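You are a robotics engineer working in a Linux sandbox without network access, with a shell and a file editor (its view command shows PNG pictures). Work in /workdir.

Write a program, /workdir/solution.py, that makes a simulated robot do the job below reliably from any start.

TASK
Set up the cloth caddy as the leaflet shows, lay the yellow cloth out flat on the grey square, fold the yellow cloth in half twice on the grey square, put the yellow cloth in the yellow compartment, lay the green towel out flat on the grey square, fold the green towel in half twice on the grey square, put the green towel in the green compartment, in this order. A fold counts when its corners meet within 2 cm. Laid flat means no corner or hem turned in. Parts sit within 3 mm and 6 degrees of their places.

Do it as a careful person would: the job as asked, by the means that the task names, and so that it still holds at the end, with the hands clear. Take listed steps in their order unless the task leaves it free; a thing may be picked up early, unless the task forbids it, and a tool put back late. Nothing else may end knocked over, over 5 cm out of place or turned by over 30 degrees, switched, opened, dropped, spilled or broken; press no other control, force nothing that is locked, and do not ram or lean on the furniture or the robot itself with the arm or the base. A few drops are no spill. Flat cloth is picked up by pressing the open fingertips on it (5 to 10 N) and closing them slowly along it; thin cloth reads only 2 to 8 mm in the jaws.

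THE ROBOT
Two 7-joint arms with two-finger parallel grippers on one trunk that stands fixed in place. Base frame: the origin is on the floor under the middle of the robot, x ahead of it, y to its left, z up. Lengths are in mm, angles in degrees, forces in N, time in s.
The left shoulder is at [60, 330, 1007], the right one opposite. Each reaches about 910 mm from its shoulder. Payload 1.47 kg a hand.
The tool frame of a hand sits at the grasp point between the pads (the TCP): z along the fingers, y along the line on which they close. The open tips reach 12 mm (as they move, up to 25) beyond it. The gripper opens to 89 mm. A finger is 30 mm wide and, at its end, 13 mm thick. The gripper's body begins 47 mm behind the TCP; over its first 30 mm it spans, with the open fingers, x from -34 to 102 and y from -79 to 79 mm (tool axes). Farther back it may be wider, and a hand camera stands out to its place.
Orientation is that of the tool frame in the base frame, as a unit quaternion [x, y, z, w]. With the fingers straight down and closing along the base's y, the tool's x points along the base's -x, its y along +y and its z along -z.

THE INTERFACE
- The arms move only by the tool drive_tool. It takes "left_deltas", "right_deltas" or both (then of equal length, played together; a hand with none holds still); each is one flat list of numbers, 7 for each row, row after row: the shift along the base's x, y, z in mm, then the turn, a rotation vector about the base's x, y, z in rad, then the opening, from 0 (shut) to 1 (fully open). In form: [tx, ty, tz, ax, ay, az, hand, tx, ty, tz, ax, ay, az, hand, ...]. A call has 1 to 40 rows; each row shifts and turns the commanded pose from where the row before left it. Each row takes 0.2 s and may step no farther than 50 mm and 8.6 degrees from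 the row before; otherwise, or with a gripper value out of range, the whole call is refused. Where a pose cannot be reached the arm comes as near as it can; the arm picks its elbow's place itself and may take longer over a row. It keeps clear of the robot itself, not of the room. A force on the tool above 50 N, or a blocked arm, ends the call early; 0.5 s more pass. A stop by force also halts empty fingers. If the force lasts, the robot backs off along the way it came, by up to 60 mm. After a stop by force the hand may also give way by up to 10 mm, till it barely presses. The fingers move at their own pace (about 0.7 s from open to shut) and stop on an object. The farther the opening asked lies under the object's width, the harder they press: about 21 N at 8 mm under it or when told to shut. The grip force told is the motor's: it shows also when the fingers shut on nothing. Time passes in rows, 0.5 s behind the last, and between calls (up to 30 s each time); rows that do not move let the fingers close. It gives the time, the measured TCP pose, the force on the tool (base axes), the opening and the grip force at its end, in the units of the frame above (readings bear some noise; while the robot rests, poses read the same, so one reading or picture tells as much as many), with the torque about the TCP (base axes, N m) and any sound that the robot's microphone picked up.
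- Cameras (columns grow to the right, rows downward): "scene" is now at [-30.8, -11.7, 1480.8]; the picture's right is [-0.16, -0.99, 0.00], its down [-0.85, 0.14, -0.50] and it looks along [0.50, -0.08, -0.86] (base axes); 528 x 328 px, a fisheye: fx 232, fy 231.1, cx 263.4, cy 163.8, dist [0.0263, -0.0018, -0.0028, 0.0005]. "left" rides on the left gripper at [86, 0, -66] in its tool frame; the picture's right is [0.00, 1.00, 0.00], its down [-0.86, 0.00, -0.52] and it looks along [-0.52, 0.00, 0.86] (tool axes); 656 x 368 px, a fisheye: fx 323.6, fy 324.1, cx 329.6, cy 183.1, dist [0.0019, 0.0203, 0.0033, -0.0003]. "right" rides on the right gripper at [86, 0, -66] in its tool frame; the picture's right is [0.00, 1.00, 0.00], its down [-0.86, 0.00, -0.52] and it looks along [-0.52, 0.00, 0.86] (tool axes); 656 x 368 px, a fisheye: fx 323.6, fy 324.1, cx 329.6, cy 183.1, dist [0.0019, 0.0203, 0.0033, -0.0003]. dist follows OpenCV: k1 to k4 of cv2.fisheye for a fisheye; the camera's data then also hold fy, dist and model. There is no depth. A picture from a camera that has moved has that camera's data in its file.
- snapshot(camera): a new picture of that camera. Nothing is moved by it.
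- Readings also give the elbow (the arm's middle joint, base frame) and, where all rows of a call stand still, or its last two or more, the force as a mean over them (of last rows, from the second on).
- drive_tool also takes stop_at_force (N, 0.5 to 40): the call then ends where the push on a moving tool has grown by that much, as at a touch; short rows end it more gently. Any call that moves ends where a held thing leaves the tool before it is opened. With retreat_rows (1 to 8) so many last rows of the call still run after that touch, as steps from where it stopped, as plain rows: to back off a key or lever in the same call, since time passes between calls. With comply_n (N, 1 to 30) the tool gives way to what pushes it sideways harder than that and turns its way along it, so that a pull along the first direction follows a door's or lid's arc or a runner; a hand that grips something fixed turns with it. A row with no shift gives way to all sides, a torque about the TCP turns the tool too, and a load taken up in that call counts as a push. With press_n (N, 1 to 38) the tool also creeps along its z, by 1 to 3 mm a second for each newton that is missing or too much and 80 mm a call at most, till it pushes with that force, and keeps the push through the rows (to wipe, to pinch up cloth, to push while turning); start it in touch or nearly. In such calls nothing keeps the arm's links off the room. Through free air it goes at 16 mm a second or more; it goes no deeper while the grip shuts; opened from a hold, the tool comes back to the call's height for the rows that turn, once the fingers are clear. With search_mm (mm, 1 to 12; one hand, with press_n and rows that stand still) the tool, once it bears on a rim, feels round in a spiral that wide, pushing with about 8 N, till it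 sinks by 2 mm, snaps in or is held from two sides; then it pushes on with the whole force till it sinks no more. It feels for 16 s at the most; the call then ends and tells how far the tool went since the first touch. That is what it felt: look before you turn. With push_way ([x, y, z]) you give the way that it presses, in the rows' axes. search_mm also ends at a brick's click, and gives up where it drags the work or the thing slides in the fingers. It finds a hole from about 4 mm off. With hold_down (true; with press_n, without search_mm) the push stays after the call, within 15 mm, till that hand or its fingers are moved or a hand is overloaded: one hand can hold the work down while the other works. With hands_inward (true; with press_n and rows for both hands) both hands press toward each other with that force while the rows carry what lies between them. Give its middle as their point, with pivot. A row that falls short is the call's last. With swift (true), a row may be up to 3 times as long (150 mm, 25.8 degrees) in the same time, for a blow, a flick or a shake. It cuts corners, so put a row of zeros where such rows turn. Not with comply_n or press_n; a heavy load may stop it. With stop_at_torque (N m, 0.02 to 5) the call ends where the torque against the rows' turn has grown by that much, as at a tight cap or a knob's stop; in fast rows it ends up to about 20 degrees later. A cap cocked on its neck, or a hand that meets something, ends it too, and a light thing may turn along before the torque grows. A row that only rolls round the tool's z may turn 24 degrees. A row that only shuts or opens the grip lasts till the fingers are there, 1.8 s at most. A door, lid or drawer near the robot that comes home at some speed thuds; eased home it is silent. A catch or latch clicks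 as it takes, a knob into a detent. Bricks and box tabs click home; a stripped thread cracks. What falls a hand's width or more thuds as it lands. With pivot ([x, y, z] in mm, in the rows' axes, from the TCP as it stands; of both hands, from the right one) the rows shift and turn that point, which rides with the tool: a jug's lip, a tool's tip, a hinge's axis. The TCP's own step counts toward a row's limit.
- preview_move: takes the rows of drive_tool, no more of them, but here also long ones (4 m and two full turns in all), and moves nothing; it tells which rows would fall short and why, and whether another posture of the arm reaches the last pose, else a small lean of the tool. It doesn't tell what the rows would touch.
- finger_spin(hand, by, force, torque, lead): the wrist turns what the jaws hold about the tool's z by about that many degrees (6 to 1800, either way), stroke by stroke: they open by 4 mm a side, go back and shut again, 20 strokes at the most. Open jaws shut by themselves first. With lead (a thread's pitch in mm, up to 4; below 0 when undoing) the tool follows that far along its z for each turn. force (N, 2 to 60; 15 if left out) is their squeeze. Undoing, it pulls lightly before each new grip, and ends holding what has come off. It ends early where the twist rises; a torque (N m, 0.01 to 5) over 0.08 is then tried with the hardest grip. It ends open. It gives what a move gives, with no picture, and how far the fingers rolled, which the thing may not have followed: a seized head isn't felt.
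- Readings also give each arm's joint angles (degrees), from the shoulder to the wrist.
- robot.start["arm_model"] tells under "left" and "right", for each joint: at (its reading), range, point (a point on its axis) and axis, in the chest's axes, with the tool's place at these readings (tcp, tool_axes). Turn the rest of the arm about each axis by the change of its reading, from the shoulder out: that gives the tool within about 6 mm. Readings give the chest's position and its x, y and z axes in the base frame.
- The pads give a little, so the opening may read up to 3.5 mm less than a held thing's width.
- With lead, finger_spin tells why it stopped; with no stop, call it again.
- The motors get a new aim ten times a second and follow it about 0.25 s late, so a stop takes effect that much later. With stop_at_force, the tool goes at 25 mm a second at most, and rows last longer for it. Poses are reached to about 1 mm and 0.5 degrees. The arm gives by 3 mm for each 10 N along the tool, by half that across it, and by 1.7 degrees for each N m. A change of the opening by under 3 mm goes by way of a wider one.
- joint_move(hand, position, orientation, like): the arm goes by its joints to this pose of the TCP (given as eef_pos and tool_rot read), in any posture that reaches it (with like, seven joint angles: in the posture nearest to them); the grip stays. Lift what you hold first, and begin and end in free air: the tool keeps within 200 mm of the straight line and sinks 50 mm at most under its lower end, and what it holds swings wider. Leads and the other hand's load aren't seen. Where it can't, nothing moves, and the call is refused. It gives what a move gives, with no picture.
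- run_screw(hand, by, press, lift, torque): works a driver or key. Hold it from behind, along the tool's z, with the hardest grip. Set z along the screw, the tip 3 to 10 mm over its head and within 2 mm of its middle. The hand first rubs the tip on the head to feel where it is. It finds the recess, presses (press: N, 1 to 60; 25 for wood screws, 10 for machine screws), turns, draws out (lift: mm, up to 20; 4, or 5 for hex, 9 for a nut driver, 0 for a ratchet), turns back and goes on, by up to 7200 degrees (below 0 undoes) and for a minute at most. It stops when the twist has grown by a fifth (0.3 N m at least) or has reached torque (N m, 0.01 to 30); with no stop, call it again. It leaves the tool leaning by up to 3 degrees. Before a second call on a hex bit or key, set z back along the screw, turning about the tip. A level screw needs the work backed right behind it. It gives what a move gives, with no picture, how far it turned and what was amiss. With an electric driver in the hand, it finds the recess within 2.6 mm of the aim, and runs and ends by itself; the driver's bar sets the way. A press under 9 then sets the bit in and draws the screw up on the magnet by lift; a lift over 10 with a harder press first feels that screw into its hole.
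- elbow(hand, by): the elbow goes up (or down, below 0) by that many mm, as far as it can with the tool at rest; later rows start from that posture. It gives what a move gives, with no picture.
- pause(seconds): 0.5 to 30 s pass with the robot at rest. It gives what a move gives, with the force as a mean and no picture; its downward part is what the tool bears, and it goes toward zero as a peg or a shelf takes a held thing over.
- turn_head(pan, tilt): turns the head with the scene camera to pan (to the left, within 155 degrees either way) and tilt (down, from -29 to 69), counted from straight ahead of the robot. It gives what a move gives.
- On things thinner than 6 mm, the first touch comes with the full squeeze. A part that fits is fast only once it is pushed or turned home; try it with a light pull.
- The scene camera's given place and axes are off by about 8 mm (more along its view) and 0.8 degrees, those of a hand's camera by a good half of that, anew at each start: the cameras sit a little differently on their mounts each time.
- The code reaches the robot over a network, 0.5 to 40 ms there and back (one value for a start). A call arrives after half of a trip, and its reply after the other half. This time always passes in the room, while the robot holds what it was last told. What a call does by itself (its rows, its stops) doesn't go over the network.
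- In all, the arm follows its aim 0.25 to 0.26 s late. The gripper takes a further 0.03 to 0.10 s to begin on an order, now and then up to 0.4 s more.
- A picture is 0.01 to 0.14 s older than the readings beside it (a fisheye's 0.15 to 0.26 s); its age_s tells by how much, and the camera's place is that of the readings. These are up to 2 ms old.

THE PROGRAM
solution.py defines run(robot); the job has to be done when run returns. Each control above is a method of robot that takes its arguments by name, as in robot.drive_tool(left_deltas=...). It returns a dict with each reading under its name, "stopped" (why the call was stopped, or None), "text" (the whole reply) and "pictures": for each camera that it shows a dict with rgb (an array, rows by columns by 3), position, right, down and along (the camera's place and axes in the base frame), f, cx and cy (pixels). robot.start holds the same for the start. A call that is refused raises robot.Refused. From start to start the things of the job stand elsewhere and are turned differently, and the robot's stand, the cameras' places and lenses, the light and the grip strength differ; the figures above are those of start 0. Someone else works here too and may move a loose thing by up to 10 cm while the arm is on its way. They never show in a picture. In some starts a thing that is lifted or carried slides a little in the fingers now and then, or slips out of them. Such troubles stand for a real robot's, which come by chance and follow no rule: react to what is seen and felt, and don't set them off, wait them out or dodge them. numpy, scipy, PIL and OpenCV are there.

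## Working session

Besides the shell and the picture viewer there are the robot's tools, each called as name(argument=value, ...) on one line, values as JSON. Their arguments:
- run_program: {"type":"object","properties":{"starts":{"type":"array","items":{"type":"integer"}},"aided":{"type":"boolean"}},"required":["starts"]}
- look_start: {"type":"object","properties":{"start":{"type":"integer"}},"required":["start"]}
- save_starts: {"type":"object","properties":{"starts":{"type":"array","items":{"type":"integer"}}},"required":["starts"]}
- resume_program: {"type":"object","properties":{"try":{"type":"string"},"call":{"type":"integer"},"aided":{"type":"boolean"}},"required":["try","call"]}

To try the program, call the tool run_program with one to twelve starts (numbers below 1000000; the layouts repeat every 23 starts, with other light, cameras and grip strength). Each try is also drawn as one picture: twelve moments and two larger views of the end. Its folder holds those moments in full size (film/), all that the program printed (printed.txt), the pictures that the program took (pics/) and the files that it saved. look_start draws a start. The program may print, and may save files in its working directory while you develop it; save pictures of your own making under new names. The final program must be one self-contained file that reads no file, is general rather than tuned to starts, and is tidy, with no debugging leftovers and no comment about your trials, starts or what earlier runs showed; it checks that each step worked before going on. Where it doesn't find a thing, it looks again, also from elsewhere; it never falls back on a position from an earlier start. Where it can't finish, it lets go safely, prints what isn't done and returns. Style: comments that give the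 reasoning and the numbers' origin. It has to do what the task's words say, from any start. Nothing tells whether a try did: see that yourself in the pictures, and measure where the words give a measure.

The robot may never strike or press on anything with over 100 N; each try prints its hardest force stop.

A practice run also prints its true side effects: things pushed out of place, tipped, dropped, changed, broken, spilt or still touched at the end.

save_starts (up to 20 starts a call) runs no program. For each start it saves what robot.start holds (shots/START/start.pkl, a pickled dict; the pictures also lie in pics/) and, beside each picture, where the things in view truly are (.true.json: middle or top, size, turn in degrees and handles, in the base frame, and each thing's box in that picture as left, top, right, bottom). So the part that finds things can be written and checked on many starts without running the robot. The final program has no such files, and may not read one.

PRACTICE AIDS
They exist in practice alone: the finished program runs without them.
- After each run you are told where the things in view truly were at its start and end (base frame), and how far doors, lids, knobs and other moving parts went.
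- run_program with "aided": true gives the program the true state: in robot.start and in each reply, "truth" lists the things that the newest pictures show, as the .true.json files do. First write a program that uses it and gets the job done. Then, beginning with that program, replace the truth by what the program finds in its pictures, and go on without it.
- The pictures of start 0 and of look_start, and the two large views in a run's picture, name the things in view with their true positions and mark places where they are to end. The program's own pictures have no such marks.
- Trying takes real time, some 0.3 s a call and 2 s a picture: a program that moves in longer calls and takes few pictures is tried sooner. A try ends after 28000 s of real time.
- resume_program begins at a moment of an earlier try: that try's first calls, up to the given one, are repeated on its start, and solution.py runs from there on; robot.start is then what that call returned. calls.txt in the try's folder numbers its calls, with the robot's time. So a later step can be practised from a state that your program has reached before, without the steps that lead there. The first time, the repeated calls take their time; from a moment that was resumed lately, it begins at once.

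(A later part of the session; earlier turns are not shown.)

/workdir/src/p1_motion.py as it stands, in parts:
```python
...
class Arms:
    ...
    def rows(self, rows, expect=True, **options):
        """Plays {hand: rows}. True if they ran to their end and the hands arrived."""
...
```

```bash
cd /workdir/src; cat p5_fold.py x_stow.py m_cloth.py; cat ../dev/xs.py ../dev/m4.py ../dev/t8.py ../dev/lg.sh
```

```text
    # -- folding: both hands lift the cloth by the ends of the crease, and lay it down as it hangs

    def lay_folded(self, pose):
        """pose(by, z, down) holds the crease by that much before its place. The hems land first, swung outward."""
        arms, half = self.arms, CLOTH / 2
        if not (arms.path([pose(half + 72, half + 42, 0)], step=35, wait=3) and arms.holds(L) and arms.holds(R)):
            return False
        log('  hang', arms.opening(L), arms.opening(R))  #D
        swing = ((half + 52, half + 22, 0), (half - 15, half - 28, 0.2), (70, 65, 0.6), (35, 45, 1), (12, 39, 1), (0, 38, 1))
        if not arms.path([pose(*point) for point in swing], step=140, turn=20, swift=True, wait=1):
            return False
        # Drawn back half open, the upper fingers stroke the gathered ridge down flat.
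        arms.grip(BOTH, 27)
        arms.path([pose(-38, 42, 1), pose(-52, 110, 1)], step=20)
        return True

    def fold_once(self, shape):
        """The strip is laid at a slant, so that each hand can get at one of its long edges."""
        arms, quad = self.arms, shape.quad
        along = unit(quad[0] + quad[3] - quad[1] - quad[2])
        places = {hand: shape.edge(quad.mean(0), SIDE[hand] * along) - 18 * SIDE[hand] * along for hand in BOTH}
        a = attitude(bearing(along))
        arms.path([{hand: self.hover(places[hand], a, self.jaw) for hand in BOTH}])
        if not self.pinch({hand: (places[hand], a) for hand in BOTH}, self.jaw):
            return False

        def both(middle, z, width, turn=0, lean=0):
            return {hand: (at(middle + SIDE[hand] * heading(90 + turn) * width / 2, z), attitude(90 + turn, lean, turn)) for hand in BOTH}

        middle, width = (places[L] + places[R]) / 2, norm(places[L] - places[R])
        arms.path([both(middle, CLOTH / 2 + 48, width - 3)], step=30)
        width = self.pulled_taut(both(middle, CLOTH / 2 + 48, width + 20)) - 4
        self.place = self.square + (-12, np.clip(-self.square[1] / 5, -10, 10))
        crease = self.place - (CLOTH / 4 - 12) * heading(SLANT)
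        return self.lay_folded(lambda by, z, down: both(crease + by * heading(SLANT), z, width, SLANT, 35))

    def fold_again(self, shape, jaw=62, force=9, groups=(BOTH,), inset=26):
        arms = self.arms
        middle, _, _, angle = oblong(shape.outline)
        across = SLANT + wrap(angle + 90 - SLANT, 180)
        middle = middle + 2 * heading(across - 90)      # the lower half is drawn a little short as it lands
        # The left hand has the open edge: it gathers more, and farther in, to get the lower layer too.
        jaws, insets = {L: jaw, R: jaw}, {L: inset, R: 22}
        places = {hand: shape.edge(middle, SIDE[hand] * heading(across)) - insets[hand] * SIDE[hand] * heading(across) for hand in BOTH}
        above = {hand: self.hover(places[hand], facing(hand, across), jaws[hand]) for hand in BOTH}
        arms.path([{hand: (p + vec(0, 100 * SIDE[hand], 60), a, jaw) for hand, (p, a, jaw) in above.items()}, above])
        if not all(self.pinch({hand: (places[hand], facing(hand, across)) for hand in group}, jaw, force, 2) for group in groups):
            return False
        arms.view(L); arms.view(R)  #D
        middle, width = (arms.p[L] + arms.p[R])[:2] / 2, norm(arms.p[L] - arms.p[R])
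        self.place = self.square + (-5, -self.square[1] / 2)
        arms.path([side_by_side(at(middle, 110), width, across), side_by_side(at(middle - (20, 0), CLOTH / 2 + 52), width, across, 12),
                   side_by_side(at(self.place, CLOTH / 2 + 52), width, 90, 15)], step=30)
        crease = self.place - (CLOTH / 4 - 12, 0)
        if not self.lay_folded(lambda by, z, down: side_by_side(at(crease + (by, 0), z), width, 90, 25 + 10 * down)):
            return False
        self.part_hands()
        return True

    def part_hands(self):
        self.arms.path([{hand: (self.arms.p[hand] + vec(0, 100 * SIDE[hand], 60),) for hand in BOTH}])

    def scoop(self, hand, edge, u, a, jaw, h=1.5, force=9, gap=4, pics=False):
        """The far finger holds the pack down while the near one, on the table, pushes the spine up against it."""
        arms = self.arms; step_h = h * self.thick; axis = at(vec(u[1], -u[0]), 0)
        fixed = at(edge + (jaw - gap) * u, step_h + 15 * np.sin(np.radians(norm(a[1:]))))

        def pose(w, up=0):
            return {hand: (*swung(tips_at(fixed + up * UP - w / 2 * at(u, 0), a), fixed + up * UP, axis, np.degrees(step_h / (w + 13))), w)}

        arms.path([pose(jaw, 80), pose(jaw, 3 * self.thick + 9)])
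        arms.move(hand, *pose(jaw, -12)[hand], stop_at_force=3)
        arms.press(hand, force, 3)
        dz = arms.p[hand][2] - pose(jaw)[hand][0][2]
        arms.path([pose(w, dz) for w in np.linspace(jaw, 4 * self.thick, 7)[1:]] + [{hand: (None, None, 0)}], wait=1, press_n=force, push_way=[0, 0, -1])
        o = arms.opening(hand)
        if pics: arms.view(hand)
        arms.lift_off([hand], 10, force)
        log('  scoop', hand, jaw, 'dz', dz, 'open', o, arms.opening(hand), 'shot', arms.shots)
        return arms.holds(hand)

    def carry(self, shape, centre, floor, two, jaw, **kw):
        arms = self.arms; q = shape.quad; u = unit(q[0] + q[1] - q[2] - q[3]); v = vec(-u[1], u[0]); across = bearing(v); c = q.mean(0)
        r = CLOTH / 2 - jaw / 2; far = centre[0] + 76
        if two:
            edges = {hand: shape.edge(c + SIDE[hand] * 43 * v, -u) for hand in BOTH}
            above = {hand: self.hover(edges[hand] + (jaw / 2 - 4) * u, facing(hand, across), jaw) for hand in BOTH}
            arms.path([{hand: (p + vec(0, 100 * SIDE[hand], 60), a, w) for hand, (p, a, w) in above.items()}, above])
            if not all(self.scoop(hand, edges[hand], u, facing(hand, across), jaw, pics=hand == L, **kw) for hand in BOTH): return False
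            hands = BOTH; width = norm(arms.p[L] - arms.p[R]); here = (arms.p[L] + arms.p[R])[:2] / 2
            def pose(x, y, z, lean=12):
                out = side_by_side(vec(x, y, z), width, 90, lean)
                out[L] = (out[L][0], out[L][1] + attitude(0, np.clip((-y - 250) / 15, 0, 10), -90))
                return {hand: tips_at(*out[hand]) for hand in BOTH}
        else:
            arms.path([{L: PARK[L]}])
            yaw = easy_yaw(R, c, across, 180)
            if not self.scoop(R, shape.edge(c, -u), u, attitude(yaw), jaw, pics=True, **kw): return False
            hands = [R]; here = arms.p[R][:2]
            def pose(x, y, z, lean=12): return {R: tips_at(vec(x, y, z), attitude(yaw - bearing(u), lean, 0))}
        arms.path([pose(here[0] + 25, here[1], 55), pose(here[0] + 70, here[1], r + 25), pose(here[0] + 70, here[1], r + 75, 20)], step=20)
        y = centre[1]
        arms.path([pose(far - 15, y, floor + r + 75, 30)], step=30, wait=3); arms.view('scene')
        if two: arms.view(L)
        log('  pack hang', [arms.opening(h) for h in hands], 'shot', arms.shots)
        arms.path([pose(far - 8, y, floor + r + 22, 30)], step=20)
        arms.path([pose(far - 25, y, floor + r - 5, 28), pose(far - 0.55 * r, y, floor + 0.62 * r, 20), pose(far - 0.85 * r, y, floor + 0.32 * r), pose(far - r + 6, y, floor + 3 * self.thick + 8)], step=20, wait=1)
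        arms.grip(hands, max(arms.opening(h) for h in hands) + 16)
        arms.rise(hands, 90, step=20)
        if two: self.part_hands()
        return True

    def peek(self, shape, tag):
        arms = self.arms; a = attitude(255, 18, 255); c = shape.quad[0]
        arms.path([{L: (at(c - 85 * heading(255), 180) - rotation(a).apply(CAMERA), a, FULL_OPENING), R: PARK[R]}, {L: (at(c - 85 * heading(255), 100) - rotation(a).apply(CAMERA), a)}], wait=3)
        cv2.imwrite(f'peek{arms.shots:03d}{tag}.png', arms.view(L).rgb[..., ::-1]); arms.rise([L], 100)


FOLDS = [dict(), dict(jaw=76), dict(force=14), dict(groups=([R], [L]))]
STOWS = [dict(two=False, jaw=66), dict(two=False, jaw=58), dict(two=False, jaw=76)]


def run(robot):
    arms = Arms(robot); k = int(np.argmin(norm(np.array(XS[:12]) + 0.5 - robot.start['left_eef_pos'][:2])))
    square = survey(arms); caddy = find_caddy(arms)
    for colour in END:
        cloth = Cloth(arms, colour, square, caddy)
        shape = cloth.lay_flat()
        if not cloth.fold_once(shape): log('fold1 failed'); cloth.put_down(); return
        cloth.tag = 'fold1'; shape = cloth.look(2); fold = FOLDS[k % 4]; log('VARIANT', fold)
        if not cloth.fold_again(shape, **fold): log('fold2 failed'); cloth.put_down(); return
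        cloth.tag = 'fold2'; shape = cloth.look(4); cloth.peek(shape, 'fold2')
        stow = STOWS[k % len(STOWS)]; log('STOW', stow)
        if not cloth.carry(shape, caddy.compartment(colour), FLOOR, **stow): cloth.let_go(BOTH)
        im = arms.look(R, caddy.compartment(colour), 250).rgb[..., ::-1]
        cv2.imwrite(f'peek{arms.shots:03d}stowed.png', im)
        if arms.last['time'] > 520: return

XS = [[442, 135], [531, 92], [383, 81], [457, 69], [453, 92], [440, 141], [384, 72], [438, 149], [380, 92], [481, 114], [388, 48], [453, 90], [384, 72], [454, 88], [440, 142], [434, 160], [423, 187], [363, 146], [444, 127], [456, 78], [438, 146], [452, 95], [457, 68]]
import sys, cv2, numpy as np, glob, re
# m4.py run size pattern starts... : top*.png and peek*.png in order, one row per start
run, S, pat = sys.argv[1], int(sys.argv[2]), sys.argv[3]; rows=[]
for k in sys.argv[4:]:
    ims=[]
    fs=glob.glob(f'/workdir/runs/{run}_start{k}/top*.png')+glob.glob(f'/workdir/runs/{run}_start{k}/peek*.png')
    for f in sorted(fs,key=lambda f:int(re.findall(r'(\d\d\d)',f.split('/')[-1])[0])):
        nm=f.split('/')[-1][:-4]
        if not re.search(pat,nm): continue
        im=cv2.imread(f)
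        if nm.startswith('top'):
            c=im.shape[0]//2; h=125 if re.search('fold2|moved',nm) else 215; im=im[c-h:c+h,c-h:c+h]
        elif 'stowed' in nm: im=im[:,144:512]
        else: im=im[20:330,175:485]
        im=cv2.resize(im,(S,S),interpolation=cv2.INTER_AREA); cv2.putText(im,k+':'+nm,(4,14),0,0.5,(0,0,255),1); ims.append(im)
    n=int(1950//S)
    for i in range(0,len(ims),n): rows.append(np.hstack(ims[i:i+n]))
W=max(r.shape[1] for r in rows)
cv2.imwrite('/workdir/dev/m.png',np.vstack([np.pad(r,((0,0),(0,W-r.shape[1]),(0,0))) for r in rows]))
import sys,glob,pickle,cv2,numpy as np
# t8.py run start:n ... crop of hand pictures round the fingers
run=sys.argv[1]; ims=[]
for a in sys.argv[2:]:
    k,n=a.split(':'); f=glob.glob(f'/workdir/runs/{run}_start{k}/snap_{int(n):03d}_*.pkl')[0]
    im=pickle.load(open(f,'rb'))['pic']['rgb'][...,::-1]
    if 'scene' in f: im=im[20:220,150:420]
    else: im=im[118:368,160:500]
    im=cv2.resize(im,(476,350),interpolation=cv2.INTER_CUBIC); cv2.putText(im,a+f[-9:-4],(4,16),0,0.6,(0,0,255),2); ims.append(im)
while len(ims)%4: ims.append(ims[0]*0)
cv2.imwrite('/workdir/dev/t.png',np.vstack([np.hstack(ims[i:i+4]) for i in range(0,len(ims),4)]))
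#!/bin/bash
# lg.sh run starts... : fold lines of the logs, compact
r=$1; shift
for k in "$@"; do echo "== $k"; awk '/FLAT/{p=1} p{print} /pack hang|failed/{p=0}' /workdir/runs/${r}_start$k/log.txt | grep -v untwist | sed -E 's/look [0-9]+([a-z0-9]+) t [0-9.]+ cover [0-9.]+/\1/; s/centre \[[^]]*\]//; s/sides \[[^]]*\]//; s/ z \[[^]]*\] \[[^]]*\] f \[[^]]*\]//; s/ open \[[^]]*\]//; s/left right //; s/shot [0-9]+//; s/(SHORT [0-9]+ [a-z]+).*/\1/; s/XXXX//; s/STOW.*//' | tr '\n' ' ' | sed 's/FLAT/\n /g; s/  */ /g' | grep -v '^ *$'; echo; done | grep -v '^$'
```

```bash
cd /workdir; nproc; dev/lg.sh 024 0 1 2 3 4 5 6 7 8 9 10 11; grep -n -B6 -A3 STOP runs/024_start9/log.txt | cut -c1-260 | head -40
```

```text
2
== 0
 yellow 145.6 pinch 46 [2.3, 2.5] hang 2.8 2.5 fold1 fill 1.03 seams 1 oblong [279.8, 139.3, 140.7] VARIANT {} pinch 62 [13.2, 4.5] hang 13.2 4.5 fold2 fill 1.2 seams 285 oblong [178.9, 152.6, 174.1] scoop right 66 dz -5.19 open 11.5 8.9 pack hang [8.9] 
 green 368.0 pinch 54 [4.8, 4.8] hang 4.8 4.8 fold1 fill 1.04 seams 2 oblong [283.3, 142.3, 141.3] VARIANT {} pinch 62 [14.0, 12.6] hang 13.5 11.5 fold2 fill 1.12 seams 662 oblong [150.5, 142.0, 171.7] scoop right 66 dz -0.54 open 16.8 16.3 pack hang [15.8] 
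== 1
 yellow 196.9 pinch 46 [2.3, 2.4] hang 2.3 2.4 fold1 fill 1.03 seams 0 oblong [280.8, 138.9, 140.8] VARIANT {'jaw': 76} pinch 76 [8.0, 4.1] hang 7.2 4.1 fold2 fill 1.06 seams 275 oblong [137.7, 136.4, 177.1] scoop right 58 dz -3.01 open 6.1 4.0 pack hang [4.0] 
 green 369.4 pinch 54 [4.9, 4.4] hang 4.9 4.4 fold1 fill 1.04 seams 0 oblong [285.9, 140.8, 140.9] VARIANT {'jaw': 76} pinch 76 [10.0, 10.6] hang 9.4 10.5 fold2 fill 1.09 seams 20 oblong [146.8, 143.9, 175.6] scoop right 58 dz 2.21 open 14.6 13.3 pack hang [12.3] 
== 2
 yellow 153.6 pinch 46 [2.7, 2.3] hang 2.7 2.3 fold1 fill 1.02 seams 0 oblong [276.8, 139.1, 138.8] VARIANT {'force': 14} pinch 62 [12.3, 3.6] hang 12.3 3.7 fold2 fill 1.17 seams 322 oblong [166.1, 147.6, 175.9] scoop right 76 dz -7.66 open 4.8 4.5 pack hang [4.5] 
 green 311.2 pinch 54 [4.6, 4.4] hang 4.4 4.4 fold1 fill 1.03 seams 0 oblong [281.8, 142.0, 141.0] VARIANT {'force': 14} pinch 62 [10.1, 8.8] hang 9.2 8.4 STOP 194 stopped in row 3 (right hand): the arm was blocked; the commanded pose is now the measured one fold2 fill 1.12 seams 723 oblong [154.3, 148.4, 88.4] scoop right 76 dz -2.6 open 17.8 17.1 pack hang [17.1] 
== 3
 yellow 143.4 pinch 46 [3.1, 2.6] hang 3.1 2.6 fold1 fill 1.04 seams 1 oblong [279.8, 138.1, 140.6] VARIANT {'groups': (['right'], ['left'])} pinch right 62 [5.0] pinch left 62 [12.3] hang 12.7 4.8 fold2 fill 1.23 seams 486 oblong [179.6, 164.6, 0.0] scoop right 66 dz -4.99 open 12.6 12.1 pack hang [12.1] 
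 green 324.5 pinch 54 [4.9, 4.7] hang 4.4 4.4 fold1 fill 1.03 seams 0 oblong [285.9, 140.3, 140.6] VARIANT {'groups': (['right'], ['left'])} pinch right 62 [9.0] pinch left 62 [13.1] hang 13.1 8.7 fold2 fill 1.13 seams 357 oblong [155.2, 144.7, 175.8] scoop right 66 dz 0.06 open 21.5 18.6 pack hang [17.8] 
== 4
 yellow 194.5 pinch 46 [2.3, 2.3] hang 2.3 2.3 fold1 fill 1.04 seams 0 oblong [275.4, 137.5, 139.7] VARIANT {} pinch 62 [3.1, 4.0] hang 3.1 4.0 fold2 fill 1.24 seams 764 oblong [177.1, 170.2, 162.9] SHORT 131 left SHORT 133 left scoop right 58 dz -2.91 open 7.8 4.7 pack hang [4.3] 
 green 369.8 pinch 54 [4.7, 4.8] hang 4.3 4.3 fold1 fill 1.03 seams 0 oblong [281.2, 139.9, 141.2] VARIANT {} pinch 62 [9.4, 9.0] hang 9.1 8.8 fold2 fill 1.15 seams 615 oblong [153.0, 152.0, 90.0] scoop right 58 dz 2.01 open 13.0 12.6 pack hang [12.1] 
== 5
 yellow 198.3 pinch 46 [2.4, 2.5] hang 2.4 2.5 fold1 fill 1.03 seams 0 oblong [276.4, 137.8, 140.0] VARIANT {'jaw': 76} pinch 76 [4.0, 4.5] hang 4.0 3.9 fold2 fill 1.11 seams 120 oblong [152.5, 140.1, 178.4] scoop right 76 dz -7.76 open 13.9 13.1 pack hang [13.1] 
 green 404.5 pinch 54 [4.4, 4.7] hang 4.4 4.4 fold1 fill 1.03 seams 0 oblong [281.8, 143.2, 140.0] VARIANT {'jaw': 76} pinch 76 [10.0, 9.5] hang 10.0 9.3 fold2 fill 1.08 seams 2 oblong [146.0, 142.0, 0.0] scoop right 76 dz -2.8 open 15.3 13.5 pack hang [13.5] 
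== 6
 yellow 198.2 pinch 46 [3.3, 2.2] hang 3.3 2.2 fold1 fill 1.04 seams 0 oblong [276.7, 139.1, 139.9] VARIANT {'force': 14} pinch 62 [12.2, 4.4] hang 12.2 4.4 fold2 fill 1.15 seams 278 oblong [168.8, 152.6, 0.9] scoop right 66 dz -4.79 open 6.2 3.8 pack hang [3.8] 
 green 367.4 pinch 54 [4.3, 4.9] hang 4.3 4.4 fold1 fill 1.03 seams 0 oblong [285.1, 140.8, 139.8] VARIANT {'force': 14} pinch 62 [10.9, 8.9] hang 8.6 8.3 fold2 fill 1.12 seams 369 oblong [154.7, 143.6, 0.3] scoop right 66 dz 0.55 open 16.5 12.6 pack hang [12.2] 
== 7
 yellow 232.2 pinch 46 [2.3, 3.2] hang 2.3 2.5 fold1 fill 1.09 seams 47 oblong [278.9, 138.0, 139.4] VARIANT {'groups': (['right'], ['left'])} pinch right 62 [3.5] pinch left 62 [12.2] hang 12.4 3.5 fold2 fill 1.19 seams 292 oblong [179.4, 153.6, 175.5] SHORT 157 left scoop right 58 dz -3.01 open 3.4 3.2 pack hang [3.2] 
 green 404.5 pinch 54 [4.3, 4.8] hang 4.3 4.3 fold1 fill 1.04 seams 0 oblong [281.7, 141.9, 141.2] VARIANT {'groups': (['right'], ['left'])} pinch right 62 [9.1] pinch left 62 [11.5] hang 11.5 8.7 fold2 fill 1.12 seams 406 oblong [149.5, 143.9, 172.3] scoop right 58 dz 2.31 open 14.4 13.7 pack hang [12.7] 
== 8
 yellow 241.5 pinch 46 [2.6, 3.3] hang 2.6 2.9 fold1 fill 1.08 seams 136 oblong [276.9, 136.8, 139.8] VARIANT {} pinch 62 [4.8, 4.7] hang 4.0 4.7 fold2 fill 1.19 seams 522 oblong [153.2, 150.2, 86.1] scoop right 76 dz -7.86 open 12.5 12.1 pack hang [11.3] 
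 green 416.3 pinch 54 [4.5, 4.3] hang 4.5 4.3 fold1 fill 1.04 seams 0 oblong [281.2, 141.6, 141.9] VARIANT {} pinch 62 [12.0, 8.7] hang 11.6 8.4 fold2 fill 1.11 seams 385 oblong [149.8, 144.2, 177.5] scoop right 76 dz -3.1 open 17.4 16.8 pack hang [15.9] 
== 9
 yellow 272.8 pinch 46 [2.3, 2.6] hang 2.3 2.6 fold1 fill 1.03 seams 0 oblong [279.4, 139.4, 140.1] VARIANT {'jaw': 76} pinch 76 [5.5, 3.7] hang 5.5 3.7 fold2 fill 1.08 seams 0 oblong [140.4, 137.4, 90.7] scoop right 66 dz -5.19 open 8.7 5.8 pack hang [5.4] 
 green 446.5 pinch 54 [4.8, 4.0] hang 4.3 4.0 fold1 fill 1.03 seams 0 oblong [280.8, 141.4, 141.0] VARIANT {'jaw': 76} pinch 76 [8.4, 8.4] hang 8.1 8.0 fold2 fill 1.15 seams 328 oblong [156.5, 145.8, 169.5] scoop right 66 dz 0.46 open 16.8 14.9 pack hang [14.0] 
== 10
 yellow 148.4 pinch 46 [3.2, 2.4] hang 2.4 2.4 fold1 fill 1.03 seams 0 oblong [279.5, 138.6, 139.4] VARIANT {'force': 14} pinch 62 [12.7, 4.3] hang 12.7 4.3 fold2 fill 1.18 seams 395 oblong [177.3, 150.8, 175.0] scoop right 58 dz -3.31 open 3.6 3.6 pack hang [3.6] 
 green 335.6 pinch 54 [4.6, 4.3] hang 4.6 4.3 fold1 fill 1.03 seams 0 oblong [280.8, 141.3, 140.0] VARIANT {'force': 14} pinch 62 [9.3, 9.7] hang 8.8 9.7 fold2 fill 1.09 seams 203 oblong [149.6, 141.2, 8.0] scoop right 58 dz 2.21 open 14.0 13.1 pack hang [13.1] 
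== 11
 yellow 410.9 pinch 46 [2.3, 2.3] hang 2.3 2.3 fold1 fill 1.03 seams 0 oblong [276.2, 138.0, 139.4] VARIANT {'groups': (['right'], ['left'])} pinch right 62 [4.2] pinch left 62 [12.6] hang 12.6 4.2 fold2 fill 1.15 seams 588 oblong [166.1, 157.1, 2.7] scoop right 76 dz -7.86 open 11.8 10.6 pack hang [7.2] 
 green 581.7 pinch 54 [4.9, 4.1] hang 4.5 4.1 fold1 fill 1.03 seams 0 oblong [281.3, 145.1, 141.1] VARIANT {'groups': (['right'], ['left'])} pinch right 62 [10.1] pinch left 62 [9.9] hang 9.7 9.7 fold2 fill 1.07 seams 92 oblong [149.5, 142.6, 6.8] scoop right 76 dz -3.2 open 17.1 16.2 pack hang [15.6] 
12-  low 183.89
13-  way -1 stretched 189.51 2.2 3.6
14-look 021_s t 140.1 cover 0.72 centre [565.3, -64.9] sides [272.8, 173.3, 248.2, 256.1] fill 1.0 seams 397 oblong [276.2, 257.8, 72.6]
15-  pinch left 46.0 z [26.4] [36.2] f [7.8] open [2.4] [2.4]
16-  pinch right 46.0 z [26.5] [37.7] f [7.2] open [5.1] [4.3]
17-  way 1 stretched 184.82 2.4 2.5
18:   STOP 91 stopped in row 9 (left hand): the force on the tool passed its limit at 56 N (the readings are from after the stop); the commanded pose is now the measured one
19-look 025_s t 179.2 cover 0.87 centre [505.3, -56.2] sides [244.9, 261.8, 261.1, 251.3] fill 1.02 seams 0 oblong [275.8, 268.1, 4.1]
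20-  pinch left 46.0 z [26.3] [37.0] f [7.0] open [4.5] [2.5]
21-  pinch right 46.0 z [26.2] [37.4] f [7.0] open [2.7] [2.5]
```

```bash
cd /workdir; python3 dev/m4.py 024 240 'fold1|fold2|stowed' 1 5 9 0 2
```

```text
(no output)
```

View /workdir/dev/m.png

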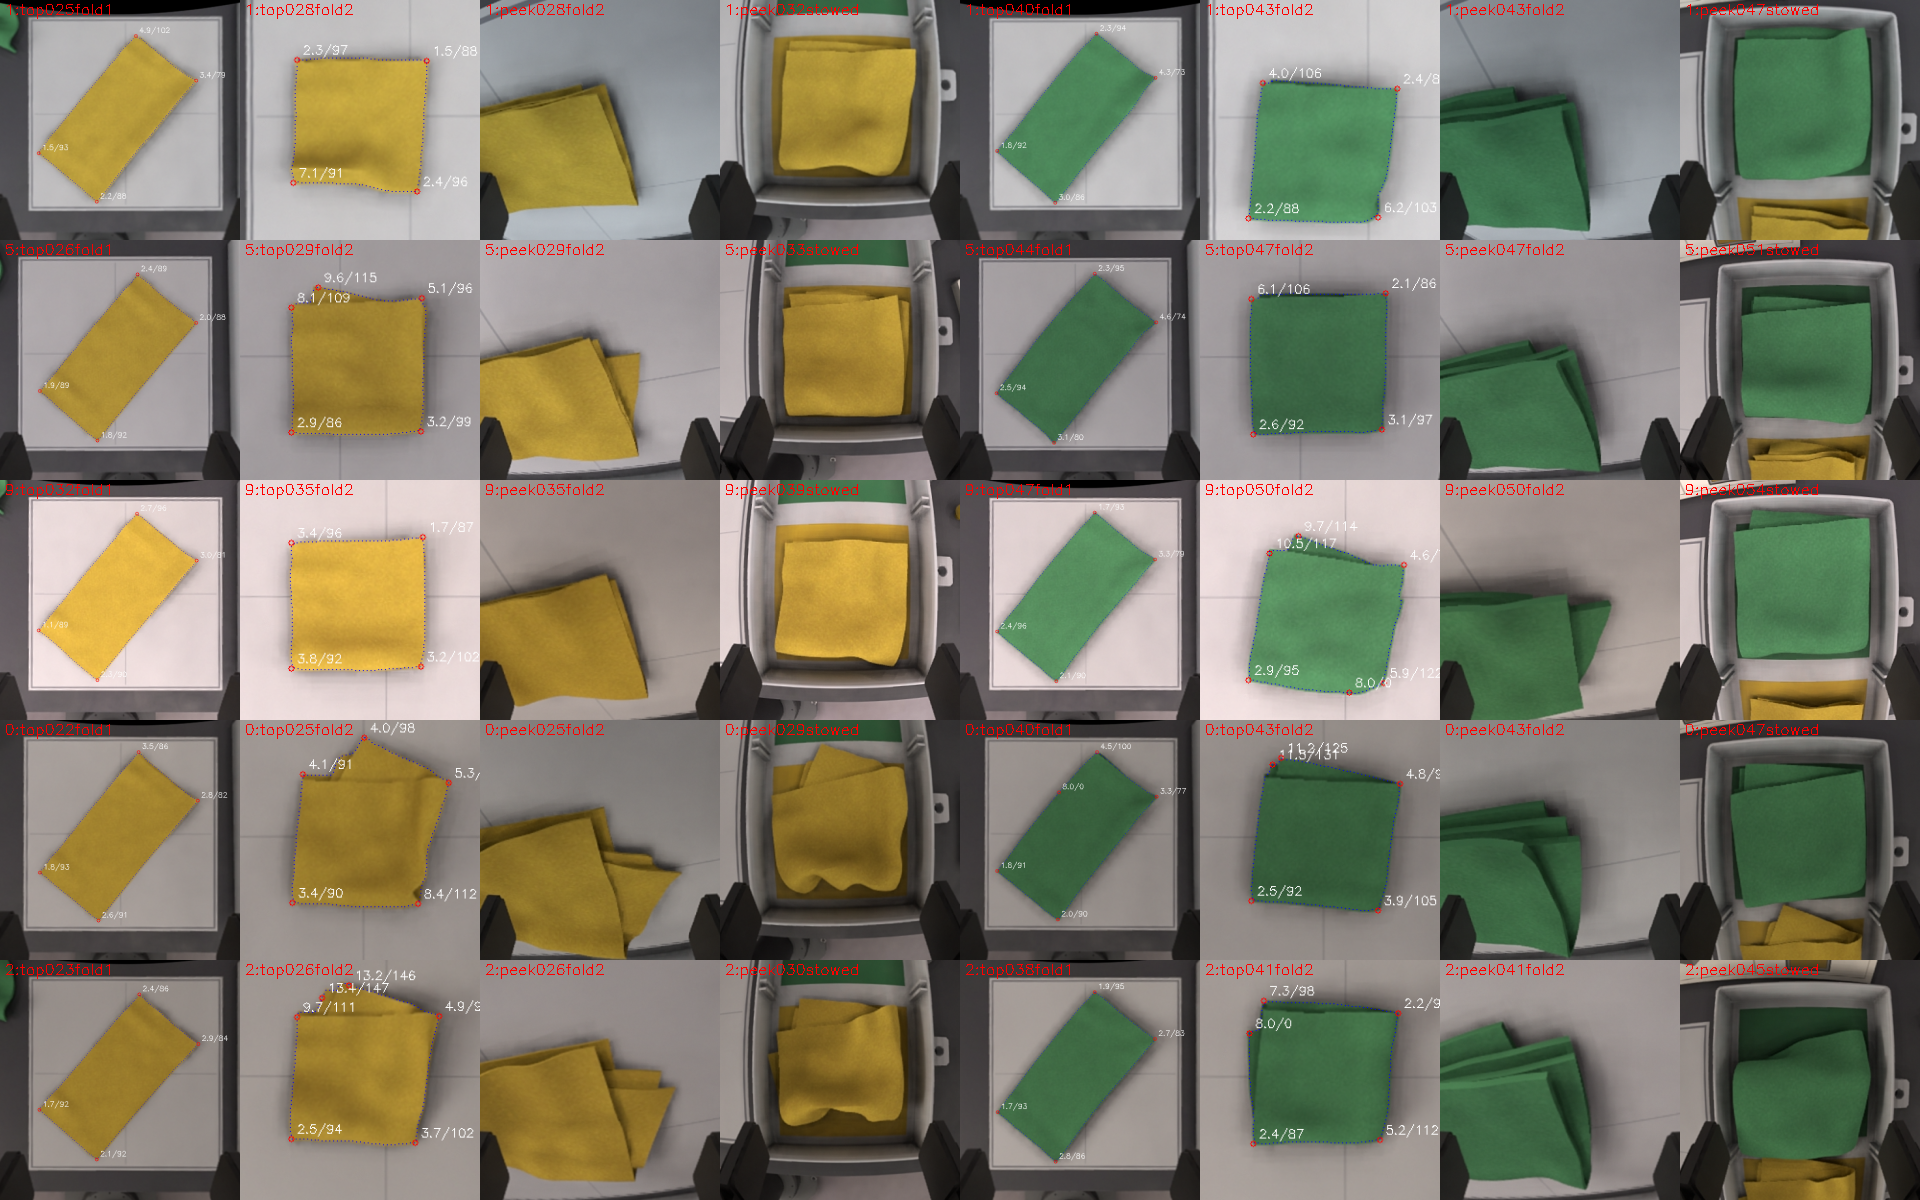

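```bash
cd /workdir; python3 dev/t8.py 024 1:26 5:27 9:33 0:23 1:41 5:45 9:48 0:41 2:24 1:27 5:28 9:49
```

```text
(no output)
```

View /workdir/dev/t.png

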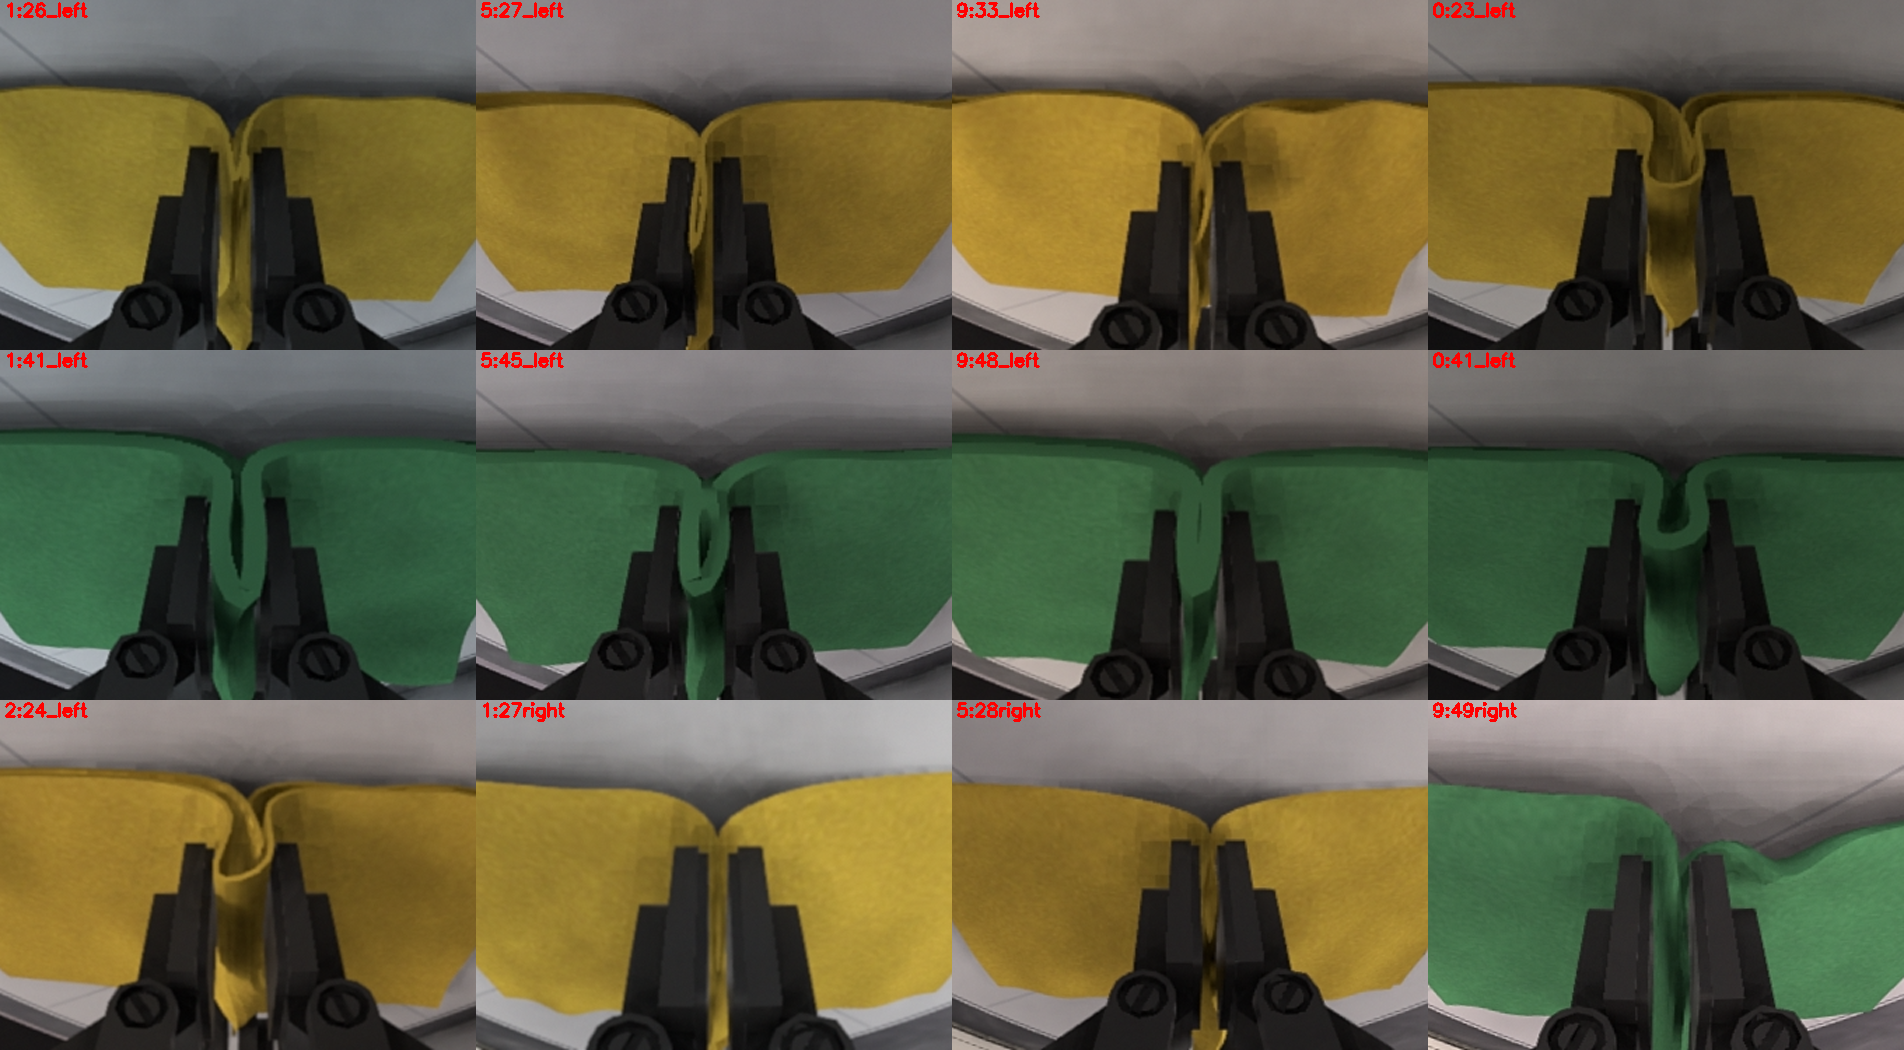

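```bash
cd /workdir; for k in 2 8 10 1 5 9; do grep 'pack hang' runs/024_start$k/log.txt | awk -v k=$k '{printf "%s:%s ", k, $NF}'; done > /tmp/a.txt; cat /tmp/a.txt; python3 dev/t8.py 024 $(cat /tmp/a.txt); python3 dev/m4.py 024 320 'stowed' 2 8 10 0 3 4 6 7 11; python3 - <<'E'
import cv2,numpy as np
m=cv2.imread('/workdir/dev/m.png'); rows=[m[i*320:(i+1)*320] for i in range(9)]
cv2.imwrite('/workdir/dev/m.png',np.vstack([np.hstack(rows[i:i+3]) for i in (0,3,6)]))
E
```

```text
2:29 2:44 8:34 8:49 10:28 10:44 1:31 1:46 5:32 5:50 9:38 9:53 
```

View /workdir/dev/t.png

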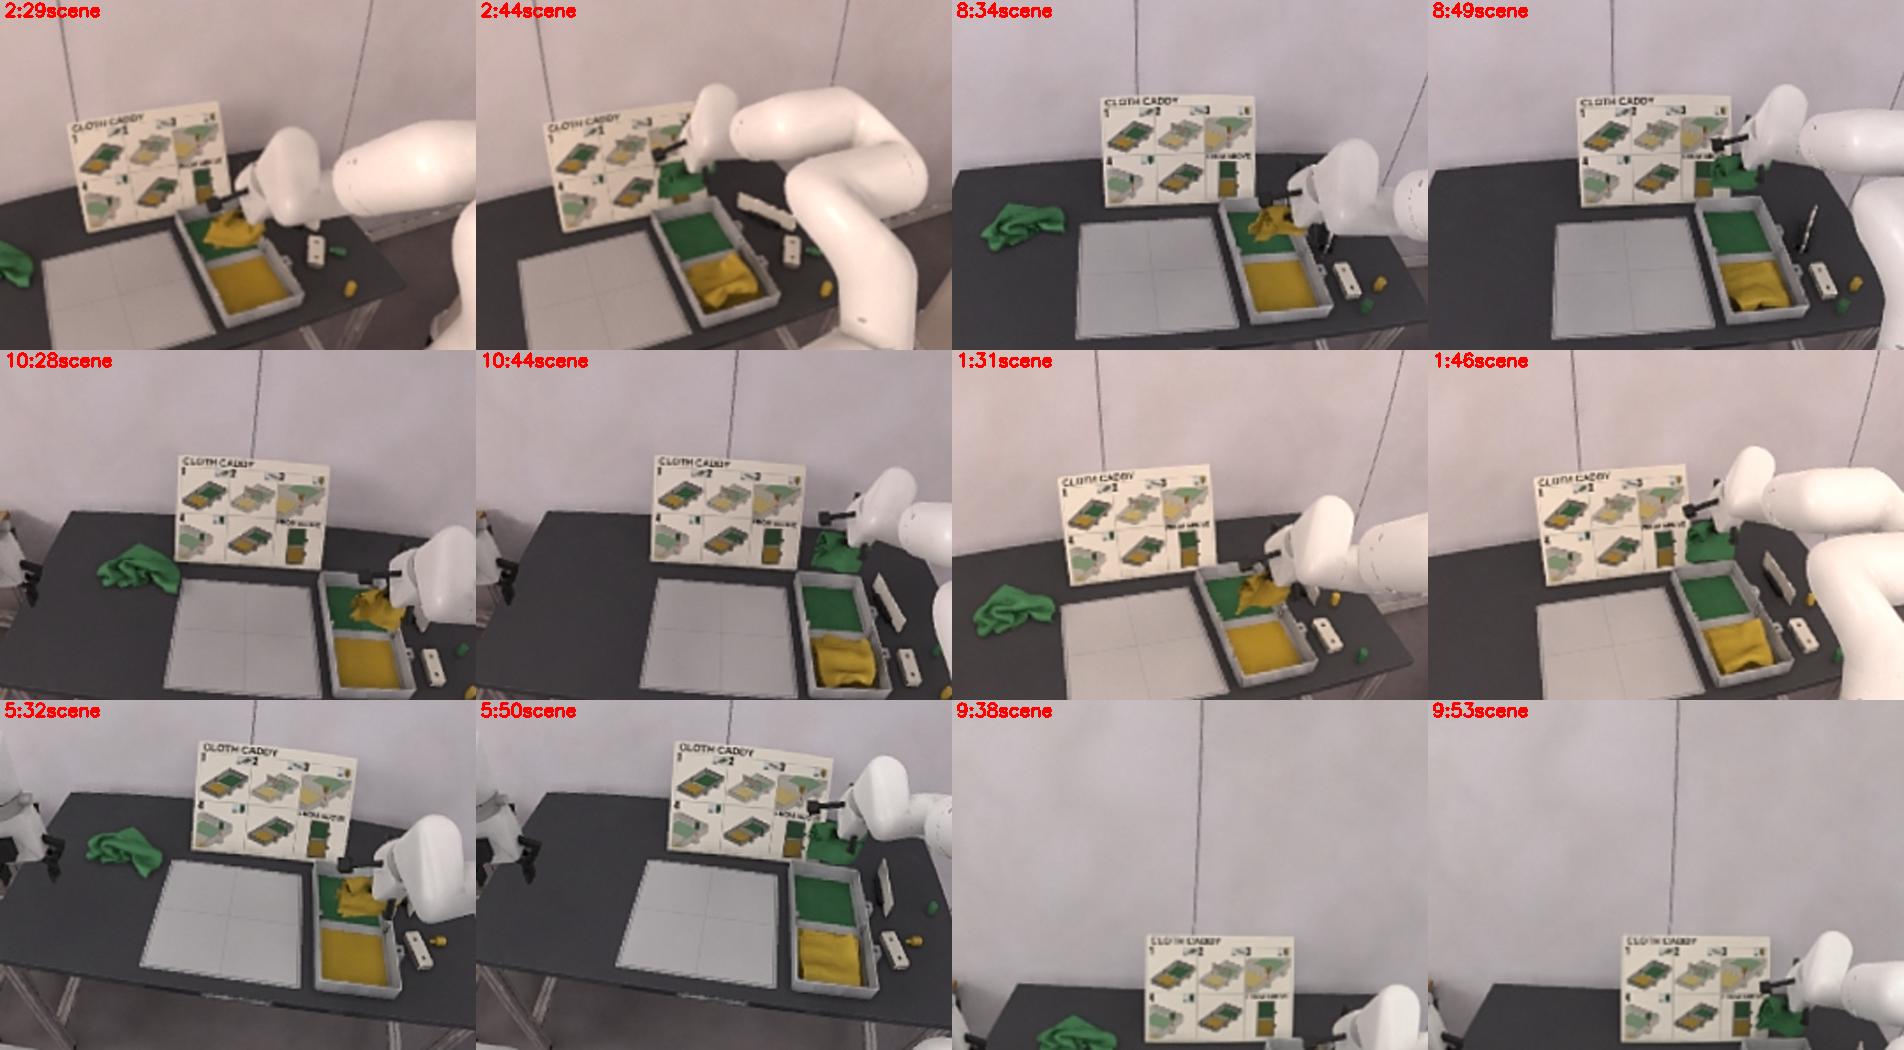

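View /workdir/dev/m.png

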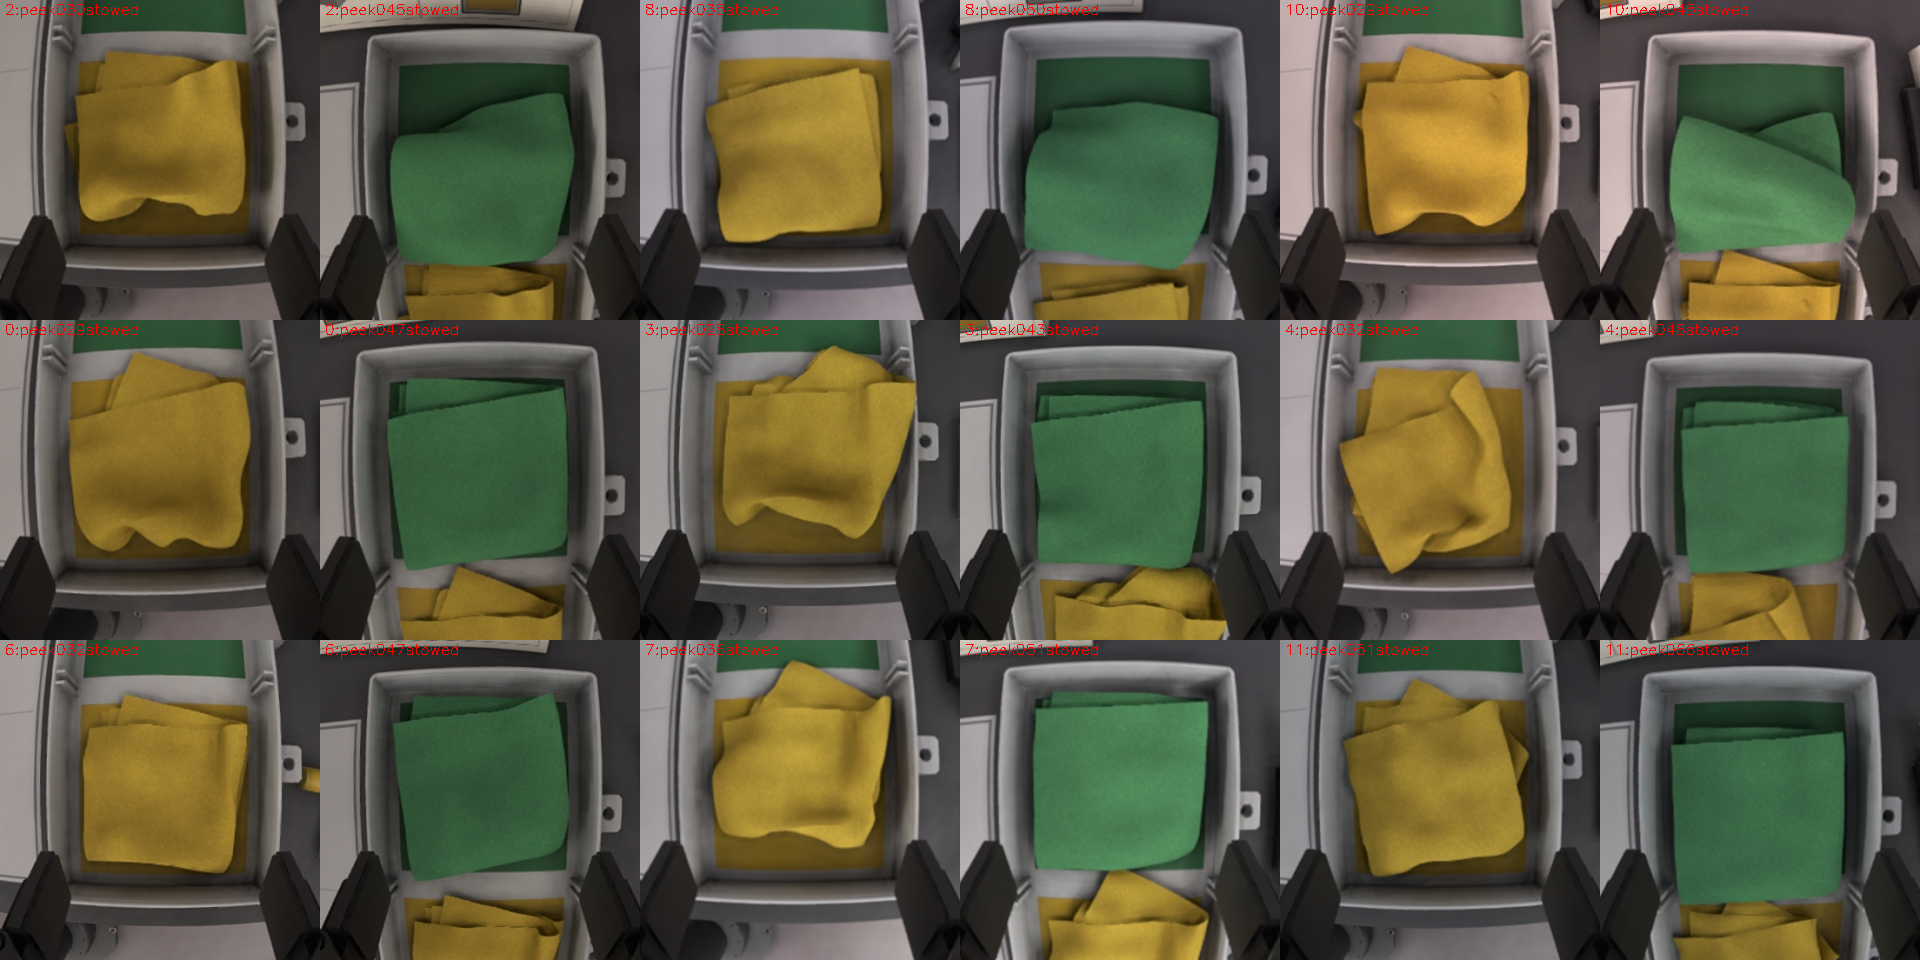

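```bash
cd /workdir; python3 dev/t8.py 024 2:43 8:48 10:43 1:45 5:49 9:52 1:30 5:31 9:37; grep -h 'scoop' runs/023_start*/log.txt | cut -c1-120 | head -30
```

```text
  scoop left 62 dz -3.51 open 8.5 8.5 shot 27
  scoop right 62 dz -4.71 open 3.9 3.9 shot 27
  scoop left 62 dz -4.51 open 12.0 11.6 shot 31
  scoop right 62 dz -4.51 open 3.9 3.9 shot 31
  scoop left 62 dz -3.71 open 12.3 12.0 shot 35
  scoop right 62 dz -4.41 open 6.3 4.5 shot 35
  scoop right 48 dz -1.35 open 4.7 4.7 shot 26
  scoop right 48 dz -1.65 open 4.9 4.9 shot 29
  scoop right 48 dz -1.65 open 10.3 4.2 shot 32
  scoop right 66 dz -4.49 open 14.1 14.1 shot 29
  scoop right 66 dz -4.69 open 7.4 6.3 shot 32
  scoop right 66 dz -4.69 open 13.2 13.7 shot 35
  scoop left 34 dz 0.55 open 2.7 2.7 shot 28
  scoop right 34 dz -0.15 open 2.1 1.7 shot 28
  scoop right 34 dz -0.14 open 3.6 3.6 shot 30
  scoop right 34 dz -0.34 open 7.3 4.9 shot 33
  scoop right 34 dz -0.24 open 7.4 4.8 shot 36
  scoop left 46 dz -0.88 open 3.4 2.8 shot 29
  scoop right 46 dz -1.48 open 1.3 0.5 shot 29
  scoop left 46 dz -1.18 open 7.2 6.1 shot 31
  scoop right 46 dz -1.58 open 5.9 3.9 shot 31
  scoop left 46 dz -1.08 open 13.0 12.8 shot 35
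  scoop right 46 dz -1.78 open 4.4 3.8 shot 35
  scoop right 48 dz -1.55 open 3.8 3.8 shot 30
  scoop right 48 dz -1.65 open 7.9 5.1 shot 33
  scoop right 48 dz -1.85 open 12.9 8.4 shot 36
```

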